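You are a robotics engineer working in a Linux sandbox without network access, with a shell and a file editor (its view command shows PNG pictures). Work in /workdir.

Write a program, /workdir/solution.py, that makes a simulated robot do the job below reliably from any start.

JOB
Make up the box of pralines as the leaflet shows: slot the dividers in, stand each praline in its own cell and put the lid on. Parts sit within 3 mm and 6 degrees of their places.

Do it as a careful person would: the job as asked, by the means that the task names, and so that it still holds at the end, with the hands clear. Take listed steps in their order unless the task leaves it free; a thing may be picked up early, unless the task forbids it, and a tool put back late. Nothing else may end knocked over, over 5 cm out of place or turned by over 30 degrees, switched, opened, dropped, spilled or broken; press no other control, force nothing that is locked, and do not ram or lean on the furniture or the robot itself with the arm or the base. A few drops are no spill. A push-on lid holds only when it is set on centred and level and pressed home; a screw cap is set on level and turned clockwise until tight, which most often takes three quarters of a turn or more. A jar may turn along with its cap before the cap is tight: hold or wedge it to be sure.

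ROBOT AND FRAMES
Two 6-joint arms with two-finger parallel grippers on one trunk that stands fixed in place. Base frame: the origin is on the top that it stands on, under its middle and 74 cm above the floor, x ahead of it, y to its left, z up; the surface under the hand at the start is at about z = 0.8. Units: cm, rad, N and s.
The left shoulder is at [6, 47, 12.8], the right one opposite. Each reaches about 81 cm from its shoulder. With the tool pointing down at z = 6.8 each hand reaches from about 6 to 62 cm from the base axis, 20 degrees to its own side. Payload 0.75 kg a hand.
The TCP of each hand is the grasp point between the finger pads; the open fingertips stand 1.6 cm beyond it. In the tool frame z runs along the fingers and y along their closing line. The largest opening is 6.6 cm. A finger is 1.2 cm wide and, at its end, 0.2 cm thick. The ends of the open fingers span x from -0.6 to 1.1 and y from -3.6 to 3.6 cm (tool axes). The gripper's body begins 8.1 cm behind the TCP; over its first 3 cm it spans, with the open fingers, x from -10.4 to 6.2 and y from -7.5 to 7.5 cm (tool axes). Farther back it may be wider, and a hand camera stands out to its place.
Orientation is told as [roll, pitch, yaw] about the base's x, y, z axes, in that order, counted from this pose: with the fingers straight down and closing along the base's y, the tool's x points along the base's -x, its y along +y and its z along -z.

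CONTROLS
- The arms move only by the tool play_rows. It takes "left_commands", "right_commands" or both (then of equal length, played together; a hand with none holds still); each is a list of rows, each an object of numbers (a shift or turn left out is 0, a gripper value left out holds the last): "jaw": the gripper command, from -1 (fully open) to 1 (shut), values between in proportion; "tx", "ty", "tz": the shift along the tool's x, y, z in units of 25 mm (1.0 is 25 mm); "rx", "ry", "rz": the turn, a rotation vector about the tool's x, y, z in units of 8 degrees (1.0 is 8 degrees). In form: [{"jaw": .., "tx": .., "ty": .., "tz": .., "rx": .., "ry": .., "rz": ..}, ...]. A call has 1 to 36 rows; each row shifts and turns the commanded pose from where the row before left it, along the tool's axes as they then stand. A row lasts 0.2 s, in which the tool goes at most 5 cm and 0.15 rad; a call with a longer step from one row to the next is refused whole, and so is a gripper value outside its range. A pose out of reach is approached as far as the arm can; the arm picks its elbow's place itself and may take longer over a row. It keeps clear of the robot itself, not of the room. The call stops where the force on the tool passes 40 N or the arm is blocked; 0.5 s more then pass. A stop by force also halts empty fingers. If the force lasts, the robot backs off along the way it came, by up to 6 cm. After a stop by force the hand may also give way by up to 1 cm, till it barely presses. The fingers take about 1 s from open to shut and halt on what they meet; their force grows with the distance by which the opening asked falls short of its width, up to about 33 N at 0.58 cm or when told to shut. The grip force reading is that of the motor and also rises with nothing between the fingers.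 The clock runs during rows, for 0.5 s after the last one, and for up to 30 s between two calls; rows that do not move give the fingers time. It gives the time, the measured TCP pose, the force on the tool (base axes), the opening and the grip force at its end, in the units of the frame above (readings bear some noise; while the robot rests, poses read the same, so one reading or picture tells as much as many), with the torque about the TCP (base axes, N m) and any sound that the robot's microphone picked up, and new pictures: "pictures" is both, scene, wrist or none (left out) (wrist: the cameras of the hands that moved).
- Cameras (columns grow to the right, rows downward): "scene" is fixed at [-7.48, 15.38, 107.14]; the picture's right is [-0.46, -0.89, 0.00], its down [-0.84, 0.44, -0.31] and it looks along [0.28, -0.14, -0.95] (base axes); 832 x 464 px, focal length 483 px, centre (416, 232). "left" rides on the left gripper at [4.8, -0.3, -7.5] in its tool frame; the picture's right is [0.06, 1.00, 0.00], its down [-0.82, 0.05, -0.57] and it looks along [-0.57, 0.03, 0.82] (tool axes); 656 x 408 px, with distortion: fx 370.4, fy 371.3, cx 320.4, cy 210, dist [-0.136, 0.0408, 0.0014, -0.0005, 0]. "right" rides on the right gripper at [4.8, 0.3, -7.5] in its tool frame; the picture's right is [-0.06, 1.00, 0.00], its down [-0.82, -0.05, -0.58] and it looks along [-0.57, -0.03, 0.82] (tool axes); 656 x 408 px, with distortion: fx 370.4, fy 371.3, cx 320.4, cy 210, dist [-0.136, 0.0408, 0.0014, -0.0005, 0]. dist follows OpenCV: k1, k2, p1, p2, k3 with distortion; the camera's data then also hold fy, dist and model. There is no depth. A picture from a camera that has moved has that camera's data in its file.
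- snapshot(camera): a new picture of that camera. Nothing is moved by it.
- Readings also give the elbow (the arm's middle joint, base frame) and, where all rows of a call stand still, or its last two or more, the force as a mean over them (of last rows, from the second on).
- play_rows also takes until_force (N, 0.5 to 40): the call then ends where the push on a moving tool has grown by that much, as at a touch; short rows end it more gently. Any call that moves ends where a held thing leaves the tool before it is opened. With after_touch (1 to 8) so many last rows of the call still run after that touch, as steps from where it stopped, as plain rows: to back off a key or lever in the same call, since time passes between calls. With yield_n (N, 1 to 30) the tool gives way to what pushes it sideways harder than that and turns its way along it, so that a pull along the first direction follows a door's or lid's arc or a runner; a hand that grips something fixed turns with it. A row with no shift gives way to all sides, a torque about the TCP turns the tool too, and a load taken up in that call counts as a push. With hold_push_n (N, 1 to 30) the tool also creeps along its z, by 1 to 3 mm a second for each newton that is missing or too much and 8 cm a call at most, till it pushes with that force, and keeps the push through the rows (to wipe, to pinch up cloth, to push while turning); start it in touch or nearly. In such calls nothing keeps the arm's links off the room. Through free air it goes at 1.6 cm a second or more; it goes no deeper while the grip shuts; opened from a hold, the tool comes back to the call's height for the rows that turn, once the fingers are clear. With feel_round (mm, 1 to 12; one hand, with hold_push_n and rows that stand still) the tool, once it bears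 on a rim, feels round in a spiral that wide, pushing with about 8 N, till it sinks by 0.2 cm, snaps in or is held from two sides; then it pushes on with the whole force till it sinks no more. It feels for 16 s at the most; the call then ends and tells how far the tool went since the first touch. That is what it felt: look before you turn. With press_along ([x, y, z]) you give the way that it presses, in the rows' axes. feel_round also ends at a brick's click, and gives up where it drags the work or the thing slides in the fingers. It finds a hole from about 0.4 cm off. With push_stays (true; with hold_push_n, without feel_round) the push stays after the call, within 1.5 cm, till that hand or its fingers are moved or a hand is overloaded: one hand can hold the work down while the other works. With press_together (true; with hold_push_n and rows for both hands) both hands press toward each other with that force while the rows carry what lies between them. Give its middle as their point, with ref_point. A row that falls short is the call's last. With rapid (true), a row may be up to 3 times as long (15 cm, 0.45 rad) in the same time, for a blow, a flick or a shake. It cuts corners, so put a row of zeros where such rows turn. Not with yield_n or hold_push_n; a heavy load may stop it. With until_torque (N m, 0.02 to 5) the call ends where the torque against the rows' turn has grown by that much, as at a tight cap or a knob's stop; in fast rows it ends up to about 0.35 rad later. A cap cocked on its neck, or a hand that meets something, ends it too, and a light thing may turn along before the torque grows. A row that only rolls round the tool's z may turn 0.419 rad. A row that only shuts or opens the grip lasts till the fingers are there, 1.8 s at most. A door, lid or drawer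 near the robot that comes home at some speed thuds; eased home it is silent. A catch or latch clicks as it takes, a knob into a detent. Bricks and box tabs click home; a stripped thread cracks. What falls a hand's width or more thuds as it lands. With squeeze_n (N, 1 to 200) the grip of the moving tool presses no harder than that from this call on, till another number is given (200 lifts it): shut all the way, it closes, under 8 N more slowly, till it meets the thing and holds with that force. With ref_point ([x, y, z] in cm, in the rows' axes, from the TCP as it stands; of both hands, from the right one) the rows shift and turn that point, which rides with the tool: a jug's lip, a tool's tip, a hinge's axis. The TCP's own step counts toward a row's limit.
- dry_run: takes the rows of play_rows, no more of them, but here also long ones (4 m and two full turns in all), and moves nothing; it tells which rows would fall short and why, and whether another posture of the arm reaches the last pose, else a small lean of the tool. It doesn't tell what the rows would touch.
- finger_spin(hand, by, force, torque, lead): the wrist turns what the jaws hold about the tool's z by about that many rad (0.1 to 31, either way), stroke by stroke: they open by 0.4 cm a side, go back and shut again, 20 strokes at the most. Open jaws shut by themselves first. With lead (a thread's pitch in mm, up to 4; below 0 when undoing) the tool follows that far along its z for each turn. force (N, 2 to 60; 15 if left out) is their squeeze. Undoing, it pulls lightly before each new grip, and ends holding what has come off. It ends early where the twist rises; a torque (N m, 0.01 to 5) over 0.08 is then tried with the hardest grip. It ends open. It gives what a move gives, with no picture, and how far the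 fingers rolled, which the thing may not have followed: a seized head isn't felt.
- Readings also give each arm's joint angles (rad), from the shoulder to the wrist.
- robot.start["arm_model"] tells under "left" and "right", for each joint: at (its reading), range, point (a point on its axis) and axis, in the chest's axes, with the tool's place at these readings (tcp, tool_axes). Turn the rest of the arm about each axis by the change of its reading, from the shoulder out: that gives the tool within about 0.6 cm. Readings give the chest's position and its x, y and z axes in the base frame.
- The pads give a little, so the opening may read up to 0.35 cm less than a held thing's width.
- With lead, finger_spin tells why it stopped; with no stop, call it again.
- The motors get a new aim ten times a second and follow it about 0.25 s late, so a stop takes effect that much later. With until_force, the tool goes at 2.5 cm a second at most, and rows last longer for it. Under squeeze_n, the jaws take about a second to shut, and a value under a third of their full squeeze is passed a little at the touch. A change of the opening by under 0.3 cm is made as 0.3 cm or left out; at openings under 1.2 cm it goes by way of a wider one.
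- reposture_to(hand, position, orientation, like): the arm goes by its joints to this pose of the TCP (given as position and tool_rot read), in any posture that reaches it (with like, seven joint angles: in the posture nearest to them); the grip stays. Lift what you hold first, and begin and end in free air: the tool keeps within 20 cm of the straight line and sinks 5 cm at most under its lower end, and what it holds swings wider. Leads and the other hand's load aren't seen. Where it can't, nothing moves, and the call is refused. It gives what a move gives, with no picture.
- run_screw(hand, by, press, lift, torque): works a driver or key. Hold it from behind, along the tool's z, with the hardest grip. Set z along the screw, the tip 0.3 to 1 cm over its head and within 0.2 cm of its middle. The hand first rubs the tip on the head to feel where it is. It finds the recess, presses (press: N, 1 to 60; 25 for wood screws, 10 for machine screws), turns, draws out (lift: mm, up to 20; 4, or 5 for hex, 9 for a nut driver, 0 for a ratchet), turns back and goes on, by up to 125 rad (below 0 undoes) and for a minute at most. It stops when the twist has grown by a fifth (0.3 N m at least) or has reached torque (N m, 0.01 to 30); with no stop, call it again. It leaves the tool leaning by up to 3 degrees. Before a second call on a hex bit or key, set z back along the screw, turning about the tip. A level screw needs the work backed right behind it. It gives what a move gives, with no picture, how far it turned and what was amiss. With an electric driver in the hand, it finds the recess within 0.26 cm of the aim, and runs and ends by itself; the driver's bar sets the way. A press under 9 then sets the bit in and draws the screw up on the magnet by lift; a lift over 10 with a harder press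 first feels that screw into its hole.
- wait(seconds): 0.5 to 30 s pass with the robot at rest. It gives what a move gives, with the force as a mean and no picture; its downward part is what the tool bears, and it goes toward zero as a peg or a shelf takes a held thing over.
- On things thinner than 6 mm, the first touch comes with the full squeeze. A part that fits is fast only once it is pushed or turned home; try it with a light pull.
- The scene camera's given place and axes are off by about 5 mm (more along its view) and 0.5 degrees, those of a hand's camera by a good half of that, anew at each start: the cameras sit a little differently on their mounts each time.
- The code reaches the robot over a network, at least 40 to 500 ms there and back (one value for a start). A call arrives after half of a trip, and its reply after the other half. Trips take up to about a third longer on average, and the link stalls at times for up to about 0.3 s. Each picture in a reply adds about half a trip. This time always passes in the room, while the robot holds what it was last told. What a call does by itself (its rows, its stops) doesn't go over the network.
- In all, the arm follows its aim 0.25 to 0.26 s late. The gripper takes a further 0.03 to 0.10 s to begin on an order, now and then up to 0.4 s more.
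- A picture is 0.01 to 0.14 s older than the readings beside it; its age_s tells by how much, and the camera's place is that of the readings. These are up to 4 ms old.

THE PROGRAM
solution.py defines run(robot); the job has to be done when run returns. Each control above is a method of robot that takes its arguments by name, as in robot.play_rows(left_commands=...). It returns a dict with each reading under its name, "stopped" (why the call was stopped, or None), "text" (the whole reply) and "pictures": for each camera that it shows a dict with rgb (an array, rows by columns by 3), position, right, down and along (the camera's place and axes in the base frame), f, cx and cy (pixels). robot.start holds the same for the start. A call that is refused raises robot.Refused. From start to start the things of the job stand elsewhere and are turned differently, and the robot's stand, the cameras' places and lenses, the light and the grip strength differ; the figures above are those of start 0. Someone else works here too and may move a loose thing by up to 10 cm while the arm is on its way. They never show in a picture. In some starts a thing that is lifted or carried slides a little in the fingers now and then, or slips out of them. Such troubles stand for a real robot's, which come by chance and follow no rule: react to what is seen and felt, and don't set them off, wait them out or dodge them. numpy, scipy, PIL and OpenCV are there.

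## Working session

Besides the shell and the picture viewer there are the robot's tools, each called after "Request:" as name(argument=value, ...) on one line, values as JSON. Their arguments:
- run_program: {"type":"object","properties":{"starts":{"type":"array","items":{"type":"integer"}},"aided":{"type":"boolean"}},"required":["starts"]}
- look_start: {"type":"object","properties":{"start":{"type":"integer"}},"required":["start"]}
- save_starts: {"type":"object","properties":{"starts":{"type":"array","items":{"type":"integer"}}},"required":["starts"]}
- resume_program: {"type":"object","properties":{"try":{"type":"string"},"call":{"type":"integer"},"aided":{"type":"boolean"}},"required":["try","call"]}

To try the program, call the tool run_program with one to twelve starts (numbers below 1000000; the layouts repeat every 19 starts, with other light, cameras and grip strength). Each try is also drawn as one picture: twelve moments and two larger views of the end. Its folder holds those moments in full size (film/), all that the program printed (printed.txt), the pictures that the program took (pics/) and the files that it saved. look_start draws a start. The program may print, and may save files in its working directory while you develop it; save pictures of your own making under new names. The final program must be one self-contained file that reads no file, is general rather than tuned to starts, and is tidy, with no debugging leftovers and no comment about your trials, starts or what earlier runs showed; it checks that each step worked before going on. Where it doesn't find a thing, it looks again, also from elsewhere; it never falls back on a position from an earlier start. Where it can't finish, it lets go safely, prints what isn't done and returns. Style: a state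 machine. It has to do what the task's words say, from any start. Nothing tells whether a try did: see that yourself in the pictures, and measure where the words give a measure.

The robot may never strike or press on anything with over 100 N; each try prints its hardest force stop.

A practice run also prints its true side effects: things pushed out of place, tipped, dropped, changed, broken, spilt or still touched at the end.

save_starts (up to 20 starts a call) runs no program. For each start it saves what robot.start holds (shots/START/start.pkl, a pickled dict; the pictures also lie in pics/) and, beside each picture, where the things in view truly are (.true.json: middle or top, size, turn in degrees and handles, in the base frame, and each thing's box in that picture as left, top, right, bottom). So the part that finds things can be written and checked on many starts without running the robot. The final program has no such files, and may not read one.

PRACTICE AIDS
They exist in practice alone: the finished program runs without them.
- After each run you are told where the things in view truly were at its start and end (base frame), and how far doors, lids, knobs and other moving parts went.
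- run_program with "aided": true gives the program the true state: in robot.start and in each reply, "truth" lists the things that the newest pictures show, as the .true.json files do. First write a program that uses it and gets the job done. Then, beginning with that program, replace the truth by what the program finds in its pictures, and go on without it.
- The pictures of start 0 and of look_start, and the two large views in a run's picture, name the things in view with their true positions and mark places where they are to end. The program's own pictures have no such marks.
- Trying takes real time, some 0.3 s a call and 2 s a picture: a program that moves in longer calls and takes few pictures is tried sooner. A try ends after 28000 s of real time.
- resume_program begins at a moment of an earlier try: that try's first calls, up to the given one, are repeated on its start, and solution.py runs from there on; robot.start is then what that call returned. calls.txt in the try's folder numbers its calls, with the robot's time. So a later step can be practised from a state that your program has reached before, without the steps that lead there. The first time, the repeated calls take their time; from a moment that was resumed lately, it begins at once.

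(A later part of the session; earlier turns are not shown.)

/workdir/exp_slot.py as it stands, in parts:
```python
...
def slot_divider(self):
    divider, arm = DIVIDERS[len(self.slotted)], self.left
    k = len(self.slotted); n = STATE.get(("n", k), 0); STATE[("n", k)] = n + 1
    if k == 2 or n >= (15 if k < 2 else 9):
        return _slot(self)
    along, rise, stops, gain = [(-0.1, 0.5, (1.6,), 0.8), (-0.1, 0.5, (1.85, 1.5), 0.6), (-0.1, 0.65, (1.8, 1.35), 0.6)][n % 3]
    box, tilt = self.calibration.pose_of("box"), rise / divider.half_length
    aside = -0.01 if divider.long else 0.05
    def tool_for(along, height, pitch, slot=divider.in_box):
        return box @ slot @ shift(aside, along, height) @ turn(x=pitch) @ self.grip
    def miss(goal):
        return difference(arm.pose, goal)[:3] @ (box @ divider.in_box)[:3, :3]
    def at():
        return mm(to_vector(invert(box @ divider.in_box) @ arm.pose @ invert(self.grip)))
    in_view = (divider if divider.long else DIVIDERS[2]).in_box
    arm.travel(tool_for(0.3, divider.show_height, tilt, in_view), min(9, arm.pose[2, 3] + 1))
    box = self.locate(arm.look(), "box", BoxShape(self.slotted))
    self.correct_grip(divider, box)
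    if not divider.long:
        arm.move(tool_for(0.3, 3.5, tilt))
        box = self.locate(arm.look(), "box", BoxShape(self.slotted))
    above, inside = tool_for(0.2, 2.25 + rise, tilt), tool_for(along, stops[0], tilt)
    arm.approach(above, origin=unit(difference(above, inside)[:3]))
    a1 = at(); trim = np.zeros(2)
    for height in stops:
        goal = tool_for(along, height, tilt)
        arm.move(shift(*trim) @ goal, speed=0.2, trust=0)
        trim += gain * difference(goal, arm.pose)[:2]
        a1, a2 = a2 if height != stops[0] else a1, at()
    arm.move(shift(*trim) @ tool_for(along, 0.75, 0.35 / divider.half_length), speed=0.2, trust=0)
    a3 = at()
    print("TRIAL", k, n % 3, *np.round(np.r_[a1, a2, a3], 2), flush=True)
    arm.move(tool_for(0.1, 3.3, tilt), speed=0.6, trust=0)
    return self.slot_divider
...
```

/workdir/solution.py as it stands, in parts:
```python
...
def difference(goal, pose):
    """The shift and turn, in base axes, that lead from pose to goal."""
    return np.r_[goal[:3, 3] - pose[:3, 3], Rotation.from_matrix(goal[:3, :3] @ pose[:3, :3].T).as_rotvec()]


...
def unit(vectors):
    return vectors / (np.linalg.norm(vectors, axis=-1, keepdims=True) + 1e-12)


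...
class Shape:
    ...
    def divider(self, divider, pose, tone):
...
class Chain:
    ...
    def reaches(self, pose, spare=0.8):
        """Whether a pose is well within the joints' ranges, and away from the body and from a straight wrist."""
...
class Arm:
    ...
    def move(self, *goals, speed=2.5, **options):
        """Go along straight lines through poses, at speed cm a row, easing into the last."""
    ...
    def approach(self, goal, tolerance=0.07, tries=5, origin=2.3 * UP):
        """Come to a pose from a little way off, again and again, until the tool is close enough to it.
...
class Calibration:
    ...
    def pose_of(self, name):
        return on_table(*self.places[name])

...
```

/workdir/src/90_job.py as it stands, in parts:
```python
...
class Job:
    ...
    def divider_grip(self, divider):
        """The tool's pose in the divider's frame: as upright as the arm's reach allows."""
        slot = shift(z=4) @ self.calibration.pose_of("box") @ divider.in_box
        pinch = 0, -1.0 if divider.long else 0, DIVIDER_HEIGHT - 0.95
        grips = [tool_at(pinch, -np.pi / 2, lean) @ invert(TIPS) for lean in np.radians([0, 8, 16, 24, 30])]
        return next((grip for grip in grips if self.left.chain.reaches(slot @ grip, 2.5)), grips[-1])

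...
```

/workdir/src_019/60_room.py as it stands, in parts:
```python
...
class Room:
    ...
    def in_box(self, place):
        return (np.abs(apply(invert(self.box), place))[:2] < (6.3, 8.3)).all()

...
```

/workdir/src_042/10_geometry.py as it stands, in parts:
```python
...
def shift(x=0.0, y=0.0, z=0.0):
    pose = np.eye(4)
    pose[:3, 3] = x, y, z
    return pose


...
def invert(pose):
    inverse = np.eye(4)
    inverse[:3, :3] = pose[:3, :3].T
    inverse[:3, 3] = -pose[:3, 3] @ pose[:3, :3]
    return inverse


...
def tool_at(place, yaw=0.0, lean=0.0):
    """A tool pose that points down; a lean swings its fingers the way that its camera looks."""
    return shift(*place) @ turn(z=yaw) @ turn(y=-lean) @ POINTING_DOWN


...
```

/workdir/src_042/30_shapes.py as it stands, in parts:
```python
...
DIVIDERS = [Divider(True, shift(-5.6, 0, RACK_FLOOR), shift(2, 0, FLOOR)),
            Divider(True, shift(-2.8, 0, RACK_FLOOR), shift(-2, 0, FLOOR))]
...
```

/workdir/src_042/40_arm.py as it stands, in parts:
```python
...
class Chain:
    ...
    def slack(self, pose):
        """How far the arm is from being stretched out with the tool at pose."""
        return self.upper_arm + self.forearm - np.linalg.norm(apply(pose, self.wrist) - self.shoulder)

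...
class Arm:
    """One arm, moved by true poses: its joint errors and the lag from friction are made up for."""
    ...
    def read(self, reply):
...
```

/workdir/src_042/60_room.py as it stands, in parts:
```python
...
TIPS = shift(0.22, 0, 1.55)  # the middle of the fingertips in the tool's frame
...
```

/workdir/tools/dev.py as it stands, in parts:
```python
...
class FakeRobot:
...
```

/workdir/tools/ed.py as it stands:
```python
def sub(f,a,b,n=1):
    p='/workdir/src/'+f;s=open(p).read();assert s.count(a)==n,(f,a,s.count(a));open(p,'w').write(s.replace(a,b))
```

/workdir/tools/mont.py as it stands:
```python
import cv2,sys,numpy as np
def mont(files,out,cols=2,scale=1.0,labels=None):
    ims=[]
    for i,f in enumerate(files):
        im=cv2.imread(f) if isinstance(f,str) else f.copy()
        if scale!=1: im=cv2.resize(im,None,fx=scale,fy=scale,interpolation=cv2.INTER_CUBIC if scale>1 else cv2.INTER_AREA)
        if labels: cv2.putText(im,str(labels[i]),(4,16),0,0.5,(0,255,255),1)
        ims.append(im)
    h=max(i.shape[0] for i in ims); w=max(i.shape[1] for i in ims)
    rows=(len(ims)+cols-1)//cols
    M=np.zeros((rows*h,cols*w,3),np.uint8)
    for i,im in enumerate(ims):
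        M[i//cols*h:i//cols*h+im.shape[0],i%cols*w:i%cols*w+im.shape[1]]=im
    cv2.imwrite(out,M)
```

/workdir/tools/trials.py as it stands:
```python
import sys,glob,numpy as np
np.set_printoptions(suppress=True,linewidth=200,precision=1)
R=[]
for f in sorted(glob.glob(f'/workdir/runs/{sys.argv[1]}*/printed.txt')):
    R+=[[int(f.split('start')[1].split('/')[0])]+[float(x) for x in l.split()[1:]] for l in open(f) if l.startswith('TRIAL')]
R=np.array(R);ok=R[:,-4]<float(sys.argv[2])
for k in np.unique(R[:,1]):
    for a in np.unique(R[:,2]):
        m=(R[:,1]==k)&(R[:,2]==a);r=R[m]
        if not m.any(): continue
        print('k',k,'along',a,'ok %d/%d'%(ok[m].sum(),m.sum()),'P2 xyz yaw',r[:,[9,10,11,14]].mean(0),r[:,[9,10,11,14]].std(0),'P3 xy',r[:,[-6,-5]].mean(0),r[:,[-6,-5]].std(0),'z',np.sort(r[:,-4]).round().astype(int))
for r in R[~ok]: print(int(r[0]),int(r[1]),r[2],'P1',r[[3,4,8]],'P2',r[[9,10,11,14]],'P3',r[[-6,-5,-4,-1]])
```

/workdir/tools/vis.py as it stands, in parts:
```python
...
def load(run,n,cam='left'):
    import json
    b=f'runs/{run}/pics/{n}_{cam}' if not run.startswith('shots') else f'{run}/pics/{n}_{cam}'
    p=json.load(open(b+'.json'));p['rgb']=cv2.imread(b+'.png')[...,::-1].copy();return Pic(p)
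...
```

Request:
run_program(starts=[76005,19006,57017,76001], aided=true)

```text
start 76005: the program ran to its end; ended at 812 s after 379 calls; force stops 0; side effects: none; picture: runs/046_start76005/film.png
truly, at the start (base frame, cm): long divider middle [20.9, 21.0, 1.7], turned -90.0 degrees; long divider middle [23.7, 21.0, 1.7], turned -90.0 degrees; short divider middle [26.5, 21.0, 1.7], turned -90.0 degrees; short divider middle [29.3, 21.0, 1.7], turned -90.0 degrees; short divider middle [32.1, 21.0, 1.7], turned -90.0 degrees; dark praline middle [33.0, -33.9, 2.6], turned 144.0 degrees; dark praline middle [49.4, -21.5, 1.2], turned 129.0 degrees; dark praline middle [38.7, -50.4, 1.2], turned -10.0 degrees; dark praline middle [43.7, -24.3, 1.2], turned 51.0 degrees; cherry praline middle [45.7, -43.5, 1.3], turned -121.0 degrees; cherry praline middle [26.3, -49.3, 1.3], turned 65.0 degrees; cherry praline middle [26.7, -28.8, 2.7], turned 169.0 degrees; cherry praline middle [34.1, -26.1, 2.7], turned 69.0 degrees; pistachio praline middle [18.1, -28.9, 1.2], turned -99.0 degrees; pistachio praline middle [50.3, -10.5, 1.2], turned 175.0 degrees; layered praline middle [32.7, -52.0, 1.2], turned 80.0 degrees
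truly, at the end (base frame, cm): long divider middle [20.9, 20.5, 1.7], turned -90.0 degrees; long divider middle [23.7, 21.0, 1.7], turned -90.0 degrees; short divider middle [26.5, 21.0, 1.7], turned -90.0 degrees; short divider middle [29.3, 21.0, 1.7], turned -90.0 degrees; short divider middle [32.1, 21.0, 1.7], turned -90.0 degrees; dark praline middle [33.0, -33.9, 2.6], turned 144.0 degrees; dark praline middle [49.4, -21.5, 1.2], turned 129.0 degrees; dark praline middle [38.7, -50.4, 1.2], turned -10.0 degrees; dark praline middle [43.7, -24.3, 1.2], turned 51.0 degrees; cherry praline middle [45.7, -43.5, 1.3], turned -121.0 degrees; cherry praline middle [26.3, -49.3, 1.3], turned 65.0 degrees; cherry praline middle [26.7, -28.8, 2.7], turned 169.0 degrees; cherry praline middle [34.1, -26.1, 2.7], turned 69.0 degrees; pistachio praline middle [18.1, -28.9, 1.2], turned -99.0 degrees; pistachio praline middle [50.3, -10.5, 1.2], turned 175.0 degrees; layered praline middle [32.7, -52.0, 1.2], turned 80.0 degrees

start 19006: the program ran to its end; ended at 983 s after 537 calls; force stops 0; side effects: none; picture: runs/046_start19006/film.png
truly, at the start (base frame, cm): long divider middle [10.9, 26.0, 1.7], turned -90.0 degrees; long divider middle [13.7, 26.0, 1.7], turned -90.0 degrees; short divider middle [16.5, 26.0, 1.7], turned -90.0 degrees; short divider middle [19.3, 26.0, 1.7], turned -90.0 degrees; short divider middle [22.1, 26.0, 1.7], turned -90.0 degrees; dark praline middle [35.9, 2.3, 1.2], turned -173.0 degrees; dark praline middle [2.4, -22.4, 1.2], turned 40.0 degrees; dark praline middle [7.4, -10.9, 1.2], turned -153.0 degrees; cherry praline middle [24.3, -47.8, 1.3], turned 55.0 degrees; cherry praline middle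 [32.4, -40.7, 1.3], turned -16.0 degrees; cherry praline middle [39.3, -21.3, 1.3], turned 105.0 degrees; cherry praline middle [25.4, -28.9, 2.7], turned 44.0 degrees; pistachio praline middle [30.3, -13.8, 1.2], turned 119.0 degrees; pistachio praline middle [33.3, -25.8, 1.4], turned 90.0 degrees; layered praline middle [17.9, -31.1, 2.6], turned 165.0 degrees; layered praline middle [20.8, -21.3, 2.6], turned 154.0 degrees
truly, at the end (base frame, cm): long divider middle [23.1, 0.1, 2.1], turned -90.0 degrees; long divider middle [19.1, 0.1, 2.1], turned -90.0 degrees; short divider middle [21.1, -3.9, 2.1], turned 0.0 degrees; short divider middle [21.1, 0.1, 2.1], turned 0.0 degrees; short divider middle [22.1, 26.0, 1.7], turned -90.0 degrees; dark praline middle [35.9, 2.3, 1.2], turned -173.0 degrees; dark praline middle [2.4, -22.4, 1.2], turned 40.0 degrees; dark praline middle [7.4, -10.9, 1.2], turned -153.0 degrees; dark praline middle [17.4, -15.1, 1.4], turned 0.0 degrees; cherry praline middle [24.3, -47.8, 1.3], turned 55.0 degrees; cherry praline middle [32.4, -40.7, 1.3], turned -16.0 degrees; cherry praline middle [39.3, -21.3, 1.3], turned 105.0 degrees; cherry praline middle [25.4, -28.9, 2.7], turned 44.0 degrees; pistachio praline middle [30.3, -13.8, 1.2], turned 119.0 degrees; pistachio praline middle [33.3, -25.8, 1.4], turned 90.0 degrees; layered praline middle [17.9, -31.1, 2.6], turned 165.0 degrees

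start 57017: the program ran to its end; ended at 1381 s after 676 calls; force stops 0; side effects: none; picture: runs/046_start57017/film.png
truly, at the start (base frame, cm): long divider middle [20.9, 21.0, 1.7], turned -90.0 degrees; long divider middle [23.7, 21.0, 1.7], turned -90.0 degrees; short divider middle [26.5, 21.0, 1.7], turned -90.0 degrees; short divider middle [29.3, 21.0, 1.7], turned -90.0 degrees; short divider middle [32.1, 21.0, 1.7], turned -90.0 degrees; dark praline middle [19.0, -22.2, 1.2], turned 19.0 degrees; dark praline middle [34.8, -48.7, 1.2], turned 77.0 degrees; dark praline middle [43.3, -50.9, 1.2], turned -57.0 degrees; dark praline middle [46.1, -42.0, 1.2], turned 8.0 degrees; cherry praline middle [11.8, -21.4, 1.3], turned -111.0 degrees; cherry praline middle [42.2, -18.4, 1.3], turned 144.0 degrees; cherry praline middle [23.9, -51.5, 1.3], turned -30.0 degrees; cherry praline middle [40.9, -40.5, 2.7], turned 50.0 degrees; pistachio praline middle [18.1, -35.3, 1.2], turned 41.0 degrees; pistachio praline middle [19.5, -15.4, 1.2], turned -32.0 degrees; layered praline middle [34.5, -30.1, 2.6], turned 103.0 degrees
truly, at the end (base frame, cm): long divider middle [33.1, -4.9, 2.1], turned -90.0 degrees; long divider middle [29.1, -4.9, 2.1], turned -90.0 degrees; short divider middle [31.1, -8.9, 2.1], turned 0.0 degrees; short divider middle [31.0, -5.0, 2.1], turned 0.0 degrees; short divider middle [32.1, 21.0, 1.7], turned -90.0 degrees; dark praline middle [19.0, -22.2, 1.2], turned 19.0 degrees; dark praline middle [34.8, -48.7, 1.2], turned 77.0 degrees; dark praline middle [43.3, -50.9, 1.2], turned -57.0 degrees; dark praline middle [46.1, -42.0, 1.2], turned 8.0 degrees; cherry praline middle [11.8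, -21.4, 1.3], turned -111.0 degrees; cherry praline middle [42.2, -18.4, 1.3], turned 144.0 degrees; cherry praline middle [23.9, -51.5, 1.3], turned -30.0 degrees; cherry praline middle [40.9, -40.5, 2.7], turned 50.0 degrees; pistachio praline middle [18.1, -35.3, 1.2], turned 41.0 degrees; pistachio praline middle [19.5, -15.4, 1.2], turned -32.0 degrees; layered praline middle [34.5, -30.1, 2.6], turned 103.0 degrees

start 76001: the program ran to its end; ended at 902 s after 501 calls; force stops 0; side effects: none; picture: runs/046_start76001/film.png
truly, at the start (base frame, cm): long divider middle [10.9, 26.0, 1.7], turned -90.0 degrees; long divider middle [13.7, 26.0, 1.7], turned -90.0 degrees; short divider middle [16.5, 26.0, 1.7], turned -90.0 degrees; short divider middle [19.3, 26.0, 1.7], turned -90.0 degrees; short divider middle [22.1, 26.0, 1.7], turned -90.0 degrees; dark praline middle [36.3, -1.3, 1.2], turned -9.0 degrees; dark praline middle [6.1, -9.8, 1.2], turned 120.0 degrees; dark praline middle [24.8, -22.0, 2.6], turned 162.0 degrees; dark praline middle [35.2, -40.3, 1.2], turned -82.0 degrees; cherry praline middle [17.0, -34.1, 2.7], turned -167.0 degrees; cherry praline middle [39.0, -7.0, 1.3], turned -176.0 degrees; cherry praline middle [9.2, -28.2, 1.3], turned -84.0 degrees; cherry praline middle [33.6, -17.7, 1.3], turned 120.0 degrees; pistachio praline middle [39.1, -23.4, 1.2], turned 131.0 degrees; pistachio praline middle [6.8, -16.7, 1.2], turned 10.0 degrees; layered praline middle [1.8, -23.1, 1.2], turned -84.0 degrees
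truly, at the end (base frame, cm): long divider middle [23.1, 0.1, 2.1], turned -90.0 degrees; long divider middle [19.1, 0.1, 2.1], turned -90.0 degrees; short divider middle [21.1, -3.9, 2.1], turned 0.0 degrees; short divider middle [21.1, 0.1, 2.1], turned 0.0 degrees; short divider middle [22.1, 26.0, 1.7], turned -90.0 degrees; dark praline middle [36.3, -1.3, 1.2], turned -9.0 degrees; dark praline middle [6.1, -9.8, 1.2], turned 120.0 degrees; dark praline middle [24.8, -22.0, 2.6], turned 162.0 degrees; dark praline middle [35.2, -40.3, 1.2], turned -82.0 degrees; cherry praline middle [17.0, -34.1, 2.7], turned -167.0 degrees; cherry praline middle [39.0, -7.0, 1.3], turned -176.0 degrees; cherry praline middle [9.2, -28.2, 1.3], turned -84.0 degrees; cherry praline middle [33.6, -17.7, 1.3], turned 120.0 degrees; pistachio praline middle [39.1, -23.4, 1.2], turned 131.0 degrees; pistachio praline middle [6.8, -16.7, 1.2], turned 10.0 degrees; layered praline middle [1.8, -23.1, 1.2], turned -84.0 degrees
```

```bash
cd /workdir && python tools/trials.py 046 10.3; grep -E "^Setback" runs/046*/printed.txt | sort | uniq -c; grep -E "watch|TRIAL|  P[234]|Setback" runs/046_start76005/printed.txt | cut -c1-130 | sed -n 26,62p
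```

```text
k 0.0 along 0.0 ok 14/16 P2 xyz yaw [ 0.1 -0.4 15.6  0.1] [0.6 1.2 2.2 0.1] P3 xy [-0.3 -1. ] [0.5 0.8] z [ 2  3  4  5  5  6  6  6  7  7  7  8  8  8 11 12]
k 0.0 along 1.0 ok 12/19 P2 xyz yaw [-0.6  0.3 15.1  0. ] [1.8 3.7 2.8 0.2] P3 xy [-0.5 -0.4] [1. 2.] z [ 4  5  6  6  6  6  6  7  7  8  8  8 10 11 11 12 12 15 16]
k 0.0 along 2.0 ok 13/17 P2 xyz yaw [-0.  -0.6 12.9  0. ] [0.7 1.  2.7 0.2] P3 xy [ 0.1 -1. ] [0.5 0.9] z [ 4  5  6  6  6  7  7  7  7  8  9  9  9 12 12 13 14]
k 1.0 along 0.0 ok 11/15 P2 xyz yaw [ 0.1 -0.2 16.3  0. ] [0.8 0.9 2.2 0.1] P3 xy [ 0.1 -0.5] [0.9 0.9] z [ 5  5  5  6  6  7  8  8  8  9 10 11 11 13 14]
k 1.0 along 1.0 ok 12/15 P2 xyz yaw [ 0.  -0.9 15.  -0. ] [0.5 0.9 1.9 0.1] P3 xy [ 0.1 -1.1] [0.6 0.9] z [ 4  7  7  7  8  8  8  8  8  9  9 10 12 12 14]
k 1.0 along 2.0 ok 13/15 P2 xyz yaw [ 0.2 -0.6 13.   0. ] [0.6 1.3 1.7 0.1] P3 xy [ 0.1 -0.7] [0.5 1.2] z [ 5  6  6  6  7  7  7  7  8  8  9  9  9 12 13]
k 3.0 along 0.0 ok 9/9 P2 xyz yaw [ 0.2 -0.7 16.5 -0. ] [0.3 0.3 0.3 0.2] P3 xy [ 0.2 -0.7] [0.3 0.7] z [3 7 7 7 7 8 8 8 9]
k 3.0 along 1.0 ok 9/9 P2 xyz yaw [ 0.1 -0.8 15.3 -0.1] [0.2 0.4 1.4 0.1] P3 xy [-0.1 -0.9] [0.2 0.5] z [7 7 8 8 8 8 9 9 9]
k 3.0 along 2.0 ok 8/9 P2 xyz yaw [ 0.  -0.9 14.5 -0.1] [0.4 0.9 1.5 0.1] P3 xy [ 0.2 -0.5] [0.3 0.6] z [ 4  5  6  7  7  7  7 10 10]
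19006 0 1.0 P1 [ 1.  -3.   0.2] P2 [ 0.9 -1.9 16.2  0.4] P3 [ 0.9 -1.8 10.3  0.4]
19006 0 0.0 P1 [-0.   1.3  0.1] P2 [ 0.7 -3.  20.4  0.1] P3 [-0.2 -2.  10.9 -0.1]
19006 0 1.0 P1 [-0.  -2.2  0.2] P2 [ 0.4 -1.1 13.2 -0.4] P3 [-0.6 -1.2 11.3 -0.1]
19006 1 2.0 P1 [ 0.7 -3.6  0.2] P2 [ 1.  -4.4 15.1  0.1] P3 [-0.5 -2.6 11.7 -0.1]
19006 1 1.0 P1 [ 0.7 -1.5  0.1] P2 [ 0.6 -1.8 17.2  0.1] P3 [ 0.6 -2.9 13.8  0.3]
19006 1 0.0 P1 [-0.4  1.4 -0.1] P2 [ 0.1 -0.4 19.6  0. ] P3 [ 0.3 -0.1 11.3 -0.1]
19006 1 1.0 P1 [ 0.6 -0.7 -0.1] P2 [ 0.2  0.2 13.1  0. ] P3 [ 0.3  0.1 11.6 -0. ]
19006 1 0.0 P1 [0.5 2.5 0. ] P2 [ 0.8 -1.5 19.3  0.1] P3 [ 0.1 -2.6 13.8  0.1]
19006 1 1.0 P1 [ 0.3 -0.1  0.2] P2 [ 0.3  0.4 15.8 -0.1] P3 [ 0.6 -0.6 12.1 -0.1]
19006 1 2.0 P1 [0.6 2.7 0.1] P2 [ 0.9  2.1 16.3  0.1] P3 [ 1.6  2.6 12.9 -0.1]
57017 0 1.0 P1 [ 0.3 -2.5 -0. ] P2 [ 0.6 -2.7 16.5  0.2] P3 [ 0.2 -3.  11.6  0.1]
57017 0 2.0 P1 [ 1.1 -3.1  0.1] P2 [-0.5 -0.9 15.3  0.3] P3 [-0.8 -2.1 12.1  0.1]
57017 0 1.0 P1 [-5.   9.6  0.2] P2 [-5.5  9.   8.  -0. ] P3 [-1.5  2.4 16.1  0.2]
57017 0 1.0 P1 [-0.6 -1.6  0.2] P2 [-0.3 -1.8 17.8  0.2] P3 [-0.3 -2.8 14.7 -0. ]
57017 1 0.0 P1 [0.1 1.9 0.1] P2 [ 2.5  1.8 19.4 -0.1] P3 [ 3.1  2.1 12.7  0.2]
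57017 1 0.0 P1 [-0.6  2.6 -0.1] P2 [ 1.  -1.7 18.9 -0.1] P3 [ 0.2 -1.6 11.4  0.2]
57017 3 2.0 P1 [-1.5 -2.3 -0.3] P2 [ 0.1 -1.5 12.9  0. ] P3 [ 0.  -0.1 10.3  0.1]
76001 0 2.0 P1 [ 0.6 -2.5 -0.1] P2 [ 0.4 -3.5 17.9 -0.1] P3 [-0.1 -3.  13.7 -0. ]
76001 0 0.0 P1 [0.1 1.8 0.2] P2 [ 0.9 -2.7 19.8  0.2] P3 [ 0.2 -2.9 12.  -0.1]
76001 0 1.0 P1 [ 0.5 -0.8 -0.3] P2 [ 1.   0.3 15.   0.1] P3 [ 1.3  0.  11.9 -0. ]
76005 0 2.0 P1 [-0.6  1.6  0. ] P2 [ 0.  -1.7 12.2  0.1] P3 [ 1.3 -2.4 12.1 -0.4]
76005 0 1.0 P1 [ 0.4 -2.2  0. ] P2 [ 0.8 -3.1 20.1 -0.1] P3 [-0.2 -2.5 11.1  0. ]
76005 0 2.0 P1 [ 1.1 -2.   0.1] P2 [-1.  -0.1 14.   0.3] P3 [-0.1 -1.  12.8  0.6]
      1 runs/046_start19006/printed.txt:Setback: the divider did not go into its slots
      3 runs/046_start19006/printed.txt:Setback: the left hand did not get to its place
      9 runs/046_start57017/printed.txt:Setback: the divider did not go into its slots
      1 runs/046_start57017/printed.txt:Setback: the left arm was stopped: row 1 (row 1: the arm is stretched; short by 0.4 cm and 0.0 rad)
      1 runs/046_start57017/printed.txt:Setback: the left arm was stopped: row 9 (row 9: the arm is stretched; short by 0.5 cm and 0.0 rad)
      7 runs/046_start57017/printed.txt:Setback: the left hand did not get to its place
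      1 runs/046_start76005/printed.txt:Setback: the divider did not go into its slots
     23 runs/046_start76005/printed.txt:Setback: the left hand did not get to its place
TRIAL 0 2 1.13 -2.04 23.58 4.1 -0.38 0.05 -1.0 -0.07 13.98 4.33 0.08 0.29 -0.15 -1.03 12.76 2.56 -0.2 0.58
  watch 0.99 163 slip [ -2.56  -1.71 -10.58] at [-1.01  0.93 31.63 -7.04  0.33  0.49]
Setback: the left hand did not get to its place
  watch 0.99 185 slip [-1.21 -2.19 -3.39] at [-15.57  25.46  33.85  -0.52   0.39   0.28]
Setback: the left hand did not get to its place
  watch 0.98 188 slip [0.41 0.73 3.6 ] at [-19.26  39.74  52.72   6.33  -0.7    0.36]
Setback: the left hand did not get to its place
  watch 0.97 168 slip [ 0.48  0.46 -0.25] at [-13.89  24.79  54.21   1.15  -0.73   0.27]
Setback: the left hand did not get to its place
  watch 0.96 252 slip [0.09 0.42 0.03] at [-11.31  25.13  67.19   0.62  -1.48   0.47]
Setback: the left hand did not get to its place
  watch 0.97 187 slip [0.62 0.67 2.61] at [-10.77  25.63  63.59   3.21  -1.74   0.12]
Setback: the left hand did not get to its place
  watch 0.99 199 slip [ 0.14 -0.74 -0.42] at [-10.48  18.59  46.26   2.2   -0.69   0.07]
Setback: the left hand did not get to its place
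  watch 0.98 177 slip [-0.04 -0.53 -0.36] at [-6.17 16.96 56.53  0.58 -1.63 -0.21]
Setback: the left hand did not get to its place
  watch 0.94 166 slip [ 0.14 -0.16  0.66] at [-9.55 18.85 54.08  2.15 -1.11  0.04]
Setback: the left hand did not get to its place
  watch 0.98 161 slip [-0.43 -1.77 -1.71] at [-8.   17.15 48.7   0.1  -0.94 -0.11]
Setback: the left hand did not get to its place
  watch 0.97 174 slip [-0.16 -0.06  0.1 ] at [-10.42  24.02  54.5    1.78  -0.92   0.22]
Setback: the left hand did not get to its place
  watch 0.99 184 slip [-0.2  -0.19  0.26] at [-12.78  22.17  43.07   2.88  -0.74  -0.1 ]
Setback: the left hand did not get to its place
  watch 0.99 185 slip [-0.02  0.02  0.06] at [-9.83 22.45 58.75  1.28 -1.46 -0.16]
Setback: the left hand did not get to its place
  watch 0.97 169 slip [-0.09  0.11 -0.03] at [-10.37  22.81  52.86   1.82  -0.72   0.02]
Setback: the left hand did not get to its place
  watch 0.98 189 slip [ 0.14 -0.06 -0.01] at [-11.68  20.2   65.08   0.6   -1.8    0.07]
Setback: the left hand did not get to its place
  watch 0.97 170 slip [-0.09  0.11  0.17] at [-10.68  21.74  54.9    1.36  -1.31   0.13]
Setback: the left hand did not get to its place
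  watch 0.99 186 slip [0.19 0.17 1.62] at [-13.03  22.63  42.63   4.    -0.41  -0.15]
Setback: the left hand did not get to its place
  watch 0.99 186 slip [0.36 0.17 0.06] at [-9.34 19.09 46.71  2.81 -0.53  0.03]
Setback: the left hand did not get to its place
```

```bash
cd /workdir; cat > /tmp/v.py <<'E'
import pickle,numpy as np,glob
np.set_printoptions(suppress=True,linewidth=200,precision=1)
for f in sorted(glob.glob('runs/04[56]*/lags.pkl')):
    L=[l for l in pickle.load(open(f,'rb')) if l[0]=='left' and l[5] in('div0','div1')]
    for n in (8,11):
        M=[l for l in L if l[4]==n]
        if len(M)<3: continue
        e=np.array([l[3] for l in M])*1000;w=np.array([l[2] for l in M]);j=np.array([l[1] for l in M])
        print(f[5:20],n,len(M),'sd',e.std(0),'lag',(-e*w).mean(0),'ways',w.mean(0),'elbow',np.percentile(j[:,2]*1000,[0,50,100]))
E
python /tmp/v.py; grep -E "watch|TRIAL|  P[234]|Setback" runs/046_start76005/printed.txt | cut -c1-130 | sed -n 1,27p
```

```text
STATE post_watch 58 123.3
watch gap 36
  watch 0.99 174 slip [-0.36  0.05  0.42] at [ 1.09  3.   31.93  3.92 -0.08  0.36]
TRIAL 0 0 -0.15 1.25 28.8 3.19 -0.11 -0.05 0.15 -1.38 16.98 3.54 0.05 0.14 0.76 -0.3 5.39 2.67 0.12 0.19
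  watch 0.97 174 slip [-0.05 -0.08  0.14] at [-0.71  1.29 32.98  4.02  0.06 -0.05]
TRIAL 0 1 -1.16 0.68 16.49 3.72 0.42 0.09 -0.19 -0.67 12.46 3.6 0.42 0.21 -1.47 -1.93 4.49 2.84 0.32 -0.5
  watch 0.99 175 slip [-0.02  0.06 -0.28] at [ 0.4   3.38 32.33  4.27  0.    0.16]
TRIAL 0 2 -0.6 1.64 15.52 5.21 0.48 0.04 0.01 -1.67 12.17 4.69 0.25 0.05 1.34 -2.42 12.14 1.97 -0.27 -0.41
  watch 0.99 179 slip [0.43 0.23 1.49] at [ 0.82  4.39 31.58  4.96  0.23 -0.45]
TRIAL 0 0 0.15 1.56 29.36 3.36 -0.15 -0.07 0.05 -0.94 17.05 3.36 -0.15 -0.07 0.59 -0.39 1.67 2.89 0.25 0.28
  watch 0.99 171 slip [-0.33  0.24 -1.43] at [ 0.59  1.81 33.79  2.14 -0.02  0.22]
TRIAL 0 1 -0.35 -0.35 18.98 3.41 0.2 -0.09 -0.04 -1.29 16.1 3.52 0.2 -0.09 -0.97 -1.37 5.9 2.72 -0.01 -0.01
  watch 0.99 165 slip [-0.11 -0.31 -0.3 ] at [ 0.8   2.14 33.78  4.2  -0.25 -0.1 ]
TRIAL 0 2 0.44 -1.37 19.53 4.24 0.17 0.08 -0.52 -0.14 12.66 4.76 0.28 0.22 0.33 -0.4 6.94 2.9 0.3 0.06
  watch 0.99 173 slip [-0.33  0.11 -0.23] at [ 1.95  2.14 32.42  3.14  0.3   0.31]
TRIAL 0 0 -0.23 1.59 29.02 3.6 -0.26 -0.23 -0.05 0.63 14.4 3.9 0.08 0.26 -0.76 -1.92 5.84 2.68 0.37 -0.1
  watch 0.99 170 slip [ 0.05 -0.07 -0.39] at [ 1.87  3.4  32.72  3.27  0.07 -0.  ]
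TRIAL 0 1 -0.27 -0.91 19.4 3.42 -0.24 -0.02 0.11 -2.44 18.15 3.13 -0.02 0.03 -0.31 -0.15 6.13 2.49 0.17 -0.01
  watch 0.97 156 slip [-0.08 -0.22 -0.87] at [ 1.49  1.34 33.86  3.38 -0.27 -0.05]
TRIAL 0 2 -0.1 0.0 17.06 4.53 0.15 0.06 1.12 -1.79 12.15 4.53 0.09 0.08 -0.41 -0.24 5.84 2.68 0.28 0.05
  watch 0.97 155 slip [-0.27 -0.07 -0.41] at [ 2.04  1.97 33.64  2.99  0.28  0.1 ]
TRIAL 0 0 0.34 2.45 29.02 3.49 -0.16 0.1 -0.32 -0.23 15.28 3.72 0.01 0.06 0.21 -1.33 5.88 2.38 0.14 -0.19
  watch 0.99 163 slip [ 0.01 -0.22 -0.24] at [ 0.2   2.92 31.31  3.25  0.    0.08]
TRIAL 0 1 0.4 -2.21 20.9 3.03 -0.44 0.02 0.81 -3.06 20.12 2.68 -0.44 -0.09 -0.17 -2.55 11.1 1.82 -0.76 0.02
  watch 0.99 161 slip [-1.05 -0.88 -7.  ] at [ 0.26 -1.48 34.77 -2.98 -0.46 -0.06]
TRIAL 0 2 1.13 -2.04 23.58 4.1 -0.38 0.05 -1.0 -0.07 13.98 4.33 0.08 0.29 -0.15 -1.03 12.76 2.56 -0.2 0.58
  watch 0.99 163 slip [ -2.56  -1.71 -10.58] at [-1.01  0.93 31.63 -7.04  0.33  0.49]
```

```bash
cd /workdir && cat > /tmp/v.py <<'E'
exec(open('tools/dev.py').read())
st,log,get=load('046_start76005');a=Arm(FakeRobot(st),'left');c=a.chain
print(c.upper_arm,c.forearm,c.wrist)
for bx in ((31,10),(31,5),(21,0),(31,-5)):
    for k,dv in enumerate(DIVIDERS[:4]):
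        print(bx,k,[[round(c.slack(shift(*bx,4)@dv.in_box@tool_at((0,y,.85),-np.pi/2,np.radians(l))@invert(TIPS)),1).item() for l in (0,8,16,24,30)] for y in ((-1,2) if dv.long else (0,))])
E
python /tmp/v.py; grep -h "  P[23]" runs/03[467]*/printed.txt | head -0; for r in 034_start57000 034_start57003 034_start57005 034_start57006; do echo $r; grep "  P2" runs/$r/printed.txt; done
```

```text
30.59310052936772 29.997116528093166 [ -0.    -0.   -19.97]
(31, 10) 0 [[11.5, 13.9, 16.3, 18.6, 20.3], [13.8, 16.1, 18.4, 20.6, 22.3]]
(31, 10) 1 [[13.6, 16.1, 18.6, 21.0, 22.8], [16.0, 18.4, 20.8, 23.2, 25.0]]
(31, 10) 2 [[10.3, 11.7, 13.2, 14.6, 15.5]]
(31, 10) 3 [[13.5, 15.0, 16.6, 18.1, 19.1]]
(31, 5) 0 [[7.5, 10.0, 12.5, 14.9, 16.7], [10.0, 12.4, 14.8, 17.2, 18.9]]
(31, 5) 1 [[9.5, 12.0, 14.6, 17.2, 19.1], [12.0, 14.5, 17.0, 19.5, 21.4]]
(31, 5) 2 [[6.1, 7.5, 8.8, 10.1, 10.9]]
(31, 5) 3 [[9.4, 10.9, 12.3, 13.7, 14.6]]
(21, 0) 0 [[7.4, 10.1, 12.9, 15.7, 17.8], [10.1, 12.8, 15.6, 18.3, 20.4]]
(21, 0) 1 [[8.5, 11.3, 14.2, 17.1, 19.2], [11.3, 14.1, 16.9, 19.8, 21.9]]
(21, 0) 2 [[5.4, 6.2, 6.9, 7.6, 8.0]]
(21, 0) 3 [[9.0, 9.9, 10.7, 11.4, 11.9]]
(31, -5) 0 [[-0.9, 1.7, 4.4, 7.0, 8.9], [1.7, 4.3, 6.9, 9.5, 11.3]]
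(31, -5) 1 [[0.8, 3.5, 6.2, 8.9, 10.9], [3.4, 6.1, 8.8, 11.5, 13.4]]
(31, -5) 2 [[-2.6, -1.4, -0.3, 0.8, 1.5]]
(31, -5) 3 [[1.0, 2.2, 3.4, 4.5, 5.3]]
034_start57000
  P2 [-1.05  0.9  -1.2 ] [-7.9, 14.7, 0.3]
  P2 [-1.34  1.58 -1.66] [-4.5, 10.4, 1.6]
  P2 [-0.15  1.91 -1.2 ] [-4.5, 4.8, 2.8]
  P2 [-3.19  0.81  6.56] [-1.3, 0.4, 9.4]
  P2 [-0.07  1.45 -0.61] [-0.8, 1.6, 3.7]
  P2 [-0.68  1.59 -1.19] [-2.6, 2.4, 2.8]
034_start57003
  P2 [ 0.26  0.67 -0.73] [-0.3, 2.4, 4.8]
  P2 [ 0.53  1.07 -0.22] [0.3, 1.3, 5.2]
  P2 [0.02 1.16 0.69] [0.6, -1.6, 4.3]
  P2 [ 1.72  2.49 -2.78] [-4.7, 6.4, 1.6]
  P2 [-1.03  1.27  0.8 ] [-1.1, 0.0, 4.7]
034_start57005
  P2 [-0.09  0.71 -0.2 ] [-6.1, 12.6, 2.3]
  P2 [-0.04  1.26 -0.26] [-8.8, 19.5, 0.0]
  P2 [-0.4   0.55 -0.35] [-4.5, 13.2, 0.6]
  P2 [ 0.34  1.02 -1.26] [0.7, -4.0, 4.2]
  P2 [-1.07  1.14  1.35] [1.7, -2.6, 5.7]
034_start57006
  P2 [-0.35 -0.1   1.42] [-1.9, 10.1, 3.6]
  P2 [0.85 1.11 1.61] [-3.7, 12.3, 5.2]
  P2 [0.56 1.08 2.07] [-2.8, 12.5, 6.0]
  P2 [-0.04  0.78 -0.06] [-0.3, -1.5, 5.4]
  P2 [-0.55  0.65 -0.68] [-0.1, -2.4, 5.2]
  P2 [ 1.1   1.16 -2.25] [-0.2, 1.9, 2.8]
```

```bash
cd /workdir && cat > /tmp/e.py <<'E'
exec(open('tools/ed.py').read())
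sub('90_job.py','''        """The tool's pose in the divider's frame: as upright as the arm's reach allows."""
        slot = shift(z=4) @ self.calibration.pose_of("box") @ divider.in_box
''','''        """The tool's pose in the divider's frame. It leans where the arm would else be too straight to move finely."""
        slot, spare = shift(z=4) @ self.calibration.pose_of("box") @ divider.in_box, 10.5 if divider.long else 2.5
''')
sub('90_job.py','self.left.chain.reaches(slot @ grip, 2.5))','self.left.chain.reaches(slot @ grip, spare))')
s=open('exp_slot.py').read()
s=s.replace("if k == 2 or n >= (15 if k < 2 else 9):","if n >= 15:")
s=s.replace("    along, rise, stops, gain = [(-0.1, 0.5, (1.6,), 0.8), (-0.1, 0.5, (1.85, 1.5), 0.6), (-0.1, 0.65, (1.8, 1.35), 0.6)][n % 3]\n","    along, rise = -0.12, 0.5\n")
a=s.index("    above, inside =");b=s.index("    arm.move(tool_for(0.1, 3.3")
s=s[:a]+'''    above, inside = tool_for(0.2, 2.75, tilt), tool_for(along, 1.45, tilt)
    if n % 3 == 1: above = tool_for(0.3, 2.75, tilt)
    arm.approach(above, origin=unit(difference(above, inside)[:3]))
    a1 = a2 = at()
    if n % 3 < 2:
        arm.move(inside, speed=0.2, trust=0)
        a2 = at()
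        aside -= 0.6 * miss(inside)[0]
        arm.move(tool_for(along - 0.02, 0.75, 0.7 * tilt), speed=0.2, trust=0)
    else:
        arm.move(tool_for(along + 0.02, 1.45, tilt), tool_for(along - 0.02, 0.75, 0.7 * tilt), speed=0.2, trust=0)
    a3 = at()
    print("TRIAL", k, n % 3, *np.round(np.r_[a1, a2, a3], 2), flush=True)
'''+s[b:]
open('exp_slot.py','w').write(s)
E
python /tmp/e.py; sed -i 's/^PEEK, DROPS, STOP_AT, MAX_CALLS, HARD = .*/PEEK, DROPS, STOP_AT, MAX_CALLS, HARD = False, 0, 2, 900, False/' src/15_debug.py; python build.py && cat exp_slot.py >> solution.py
```

```text
(no output)
```

Request:
run_program(starts=[76005,19006,57017,76001], aided=true)

```text
start 76005: the program ran to its end; ended at 1101 s after 534 calls; force stops 0; side effects: none; picture: runs/047_start76005/film.png
truly, at the start (base frame, cm): long divider middle [20.9, 21.0, 1.7], turned -90.0 degrees; long divider middle [23.7, 21.0, 1.7], turned -90.0 degrees; short divider middle [26.5, 21.0, 1.7], turned -90.0 degrees; short divider middle [29.3, 21.0, 1.7], turned -90.0 degrees; short divider middle [32.1, 21.0, 1.7], turned -90.0 degrees; dark praline middle [33.0, -33.9, 2.6], turned 144.0 degrees; dark praline middle [49.4, -21.5, 1.2], turned 129.0 degrees; dark praline middle [38.7, -50.4, 1.2], turned -10.0 degrees; dark praline middle [43.7, -24.3, 1.2], turned 51.0 degrees; cherry praline middle [45.7, -43.5, 1.3], turned -121.0 degrees; cherry praline middle [26.3, -49.3, 1.3], turned 65.0 degrees; cherry praline middle [26.7, -28.8, 2.7], turned 169.0 degrees; cherry praline middle [34.1, -26.1, 2.7], turned 69.0 degrees; pistachio praline middle [18.1, -28.9, 1.2], turned -99.0 degrees; pistachio praline middle [50.3, -10.5, 1.2], turned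 175.0 degrees; layered praline middle [32.7, -52.0, 1.2], turned 80.0 degrees
truly, at the end (base frame, cm): long divider middle [33.2, -6.1, 2.5], turned -87.0 degrees; long divider middle [24.0, 20.8, 2.1], turned -94.0 degrees; short divider middle [26.5, 21.0, 1.7], turned -90.0 degrees; short divider middle [29.3, 21.0, 1.7], turned -90.0 degrees; short divider middle [32.1, 21.0, 1.7], turned -90.0 degrees; dark praline middle [33.0, -33.9, 2.6], turned 144.0 degrees; dark praline middle [49.4, -21.5, 1.2], turned 129.0 degrees; dark praline middle [38.7, -50.4, 1.2], turned -10.0 degrees; dark praline middle [43.7, -24.3, 1.2], turned 51.0 degrees; cherry praline middle [45.7, -43.5, 1.3], turned -121.0 degrees; cherry praline middle [26.3, -49.3, 1.3], turned 65.0 degrees; cherry praline middle [26.7, -28.8, 2.7], turned 169.0 degrees; cherry praline middle [34.1, -26.1, 2.7], turned 69.0 degrees; pistachio praline middle [18.1, -28.9, 1.2], turned -99.0 degrees; pistachio praline middle [50.3, -10.5, 1.2], turned 175.0 degrees; layered praline middle [32.7, -52.0, 1.2], turned 80.0 degrees

start 19006: the program ran to its end; ended at 615 s after 331 calls; force stops 0; side effects: none; picture: runs/047_start19006/film.png
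truly, at the start (base frame, cm): long divider middle [10.9, 26.0, 1.7], turned -90.0 degrees; long divider middle [13.7, 26.0, 1.7], turned -90.0 degrees; short divider middle [16.5, 26.0, 1.7], turned -90.0 degrees; short divider middle [19.3, 26.0, 1.7], turned -90.0 degrees; short divider middle [22.1, 26.0, 1.7], turned -90.0 degrees; dark praline middle [35.9, 2.3, 1.2], turned -173.0 degrees; dark praline middle [2.4, -22.4, 1.2], turned 40.0 degrees; dark praline middle [7.4, -10.9, 1.2], turned -153.0 degrees; cherry praline middle [24.3, -47.8, 1.3], turned 55.0 degrees; cherry praline middle [32.4, -40.7, 1.3], turned -16.0 degrees; cherry praline middle [39.3, -21.3, 1.3], turned 105.0 degrees; cherry praline middle [25.4, -28.9, 2.7], turned 44.0 degrees; pistachio praline middle [30.3, -13.8, 1.2], turned 119.0 degrees; pistachio praline middle [33.3, -25.8, 1.4], turned 90.0 degrees; layered praline middle [17.9, -31.1, 2.6], turned 165.0 degrees; layered praline middle [20.8, -21.3, 2.6], turned 154.0 degrees
truly, at the end (base frame, cm): long divider middle [22.9, -0.2, 2.1], turned -90.0 degrees; long divider middle [18.9, -0.2, 2.1], turned -90.0 degrees; short divider middle [16.5, 26.0, 1.7], turned -90.0 degrees; short divider middle [19.3, 26.0, 1.7], turned -90.0 degrees; short divider middle [22.1, 26.0, 1.7], turned -90.0 degrees; dark praline middle [35.9, 2.3, 1.2], turned -173.0 degrees; dark praline middle [2.4, -22.4, 1.2], turned 40.0 degrees; dark praline middle [7.4, -10.9, 1.2], turned -153.0 degrees; dark praline middle [17.4, -15.1, 1.4], turned 0.0 degrees; cherry praline middle [24.3, -47.8, 1.3], turned 55.0 degrees; cherry praline middle [32.4, -40.7, 1.3], turned -16.0 degrees; cherry praline middle [39.3, -21.3, 1.3],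 turned 105.0 degrees; cherry praline middle [25.4, -28.9, 2.7], turned 44.0 degrees; pistachio praline middle [30.3, -13.8, 1.2], turned 119.0 degrees; pistachio praline middle [33.3, -25.8, 1.4], turned 90.0 degrees; layered praline middle [17.9, -31.1, 2.6], turned 165.0 degrees

start 57017: the program ran to its end; ended at 1123 s after 537 calls; force stops 0; side effects: none; picture: runs/047_start57017/film.png
truly, at the start (base frame, cm): long divider middle [20.9, 21.0, 1.7], turned -90.0 degrees; long divider middle [23.7, 21.0, 1.7], turned -90.0 degrees; short divider middle [26.5, 21.0, 1.7], turned -90.0 degrees; short divider middle [29.3, 21.0, 1.7], turned -90.0 degrees; short divider middle [32.1, 21.0, 1.7], turned -90.0 degrees; dark praline middle [19.0, -22.2, 1.2], turned 19.0 degrees; dark praline middle [34.8, -48.7, 1.2], turned 77.0 degrees; dark praline middle [43.3, -50.9, 1.2], turned -57.0 degrees; dark praline middle [46.1, -42.0, 1.2], turned 8.0 degrees; cherry praline middle [11.8, -21.4, 1.3], turned -111.0 degrees; cherry praline middle [42.2, -18.4, 1.3], turned 144.0 degrees; cherry praline middle [23.9, -51.5, 1.3], turned -30.0 degrees; cherry praline middle [40.9, -40.5, 2.7], turned 50.0 degrees; pistachio praline middle [18.1, -35.3, 1.2], turned 41.0 degrees; pistachio praline middle [19.5, -15.4, 1.2], turned -32.0 degrees; layered praline middle [34.5, -30.1, 2.6], turned 103.0 degrees
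truly, at the end (base frame, cm): long divider middle [33.0, -5.2, 2.1], turned -90.0 degrees; long divider middle [23.1, 20.5, 1.6], turned -90.0 degrees; short divider middle [26.5, 21.0, 1.7], turned -90.0 degrees; short divider middle [29.3, 21.0, 1.7], turned -90.0 degrees; short divider middle [32.1, 21.0, 1.7], turned -90.0 degrees; dark praline middle [19.0, -22.2, 1.2], turned 19.0 degrees; dark praline middle [34.8, -48.7, 1.2], turned 77.0 degrees; dark praline middle [43.3, -50.9, 1.2], turned -57.0 degrees; dark praline middle [46.1, -42.0, 1.2], turned 8.0 degrees; cherry praline middle [11.8, -21.4, 1.3], turned -111.0 degrees; cherry praline middle [42.2, -18.4, 1.3], turned 144.0 degrees; cherry praline middle [23.9, -51.5, 1.3], turned -30.0 degrees; cherry praline middle [40.9, -40.5, 2.7], turned 50.0 degrees; pistachio praline middle [18.1, -35.3, 1.2], turned 41.0 degrees; pistachio praline middle [19.5, -15.4, 1.2], turned -32.0 degrees; layered praline middle [34.5, -30.1, 2.6], turned 103.0 degrees

start 76001: the program ran to its end; ended at 631 s after 334 calls; force stops 0; side effects: none; picture: runs/047_start76001/film.png
truly, at the start (base frame, cm): long divider middle [10.9, 26.0, 1.7], turned -90.0 degrees; long divider middle [13.7, 26.0, 1.7], turned -90.0 degrees; short divider middle [16.5, 26.0, 1.7], turned -90.0 degrees; short divider middle [19.3, 26.0, 1.7], turned -90.0 degrees; short divider middle [22.1, 26.0, 1.7], turned -90.0 degrees; dark praline middle [36.3, -1.3, 1.2], turned -9.0 degrees; dark praline middle [6.1, -9.8, 1.2], turned 120.0 degrees; dark praline middle [24.8, -22.0, 2.6], turned 162.0 degrees; dark praline middle [35.2, -40.3, 1.2], turned -82.0 degrees; cherry praline middle [17.0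, -34.1, 2.7], turned -167.0 degrees; cherry praline middle [39.0, -7.0, 1.3], turned -176.0 degrees; cherry praline middle [9.2, -28.2, 1.3], turned -84.0 degrees; cherry praline middle [33.6, -17.7, 1.3], turned 120.0 degrees; pistachio praline middle [39.1, -23.4, 1.2], turned 131.0 degrees; pistachio praline middle [6.8, -16.7, 1.2], turned 10.0 degrees; layered praline middle [1.8, -23.1, 1.2], turned -84.0 degrees
truly, at the end (base frame, cm): long divider middle [23.0, -0.2, 2.1], turned -90.0 degrees; long divider middle [18.9, -0.2, 2.1], turned -90.0 degrees; short divider middle [16.5, 26.0, 1.7], turned -90.0 degrees; short divider middle [19.3, 26.0, 1.7], turned -90.0 degrees; short divider middle [22.1, 26.0, 1.7], turned -90.0 degrees; dark praline middle [36.3, -1.3, 1.2], turned -9.0 degrees; dark praline middle [6.1, -9.8, 1.2], turned 120.0 degrees; dark praline middle [24.8, -22.0, 2.6], turned 162.0 degrees; dark praline middle [35.2, -40.3, 1.2], turned -82.0 degrees; cherry praline middle [17.0, -34.1, 2.7], turned -167.0 degrees; cherry praline middle [39.0, -7.0, 1.3], turned -176.0 degrees; cherry praline middle [9.2, -28.2, 1.3], turned -84.0 degrees; cherry praline middle [33.6, -17.7, 1.3], turned 120.0 degrees; pistachio praline middle [39.1, -23.4, 1.2], turned 131.0 degrees; pistachio praline middle [6.8, -16.7, 1.2], turned 10.0 degrees; layered praline middle [1.8, -23.1, 1.2], turned -84.0 degrees
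```

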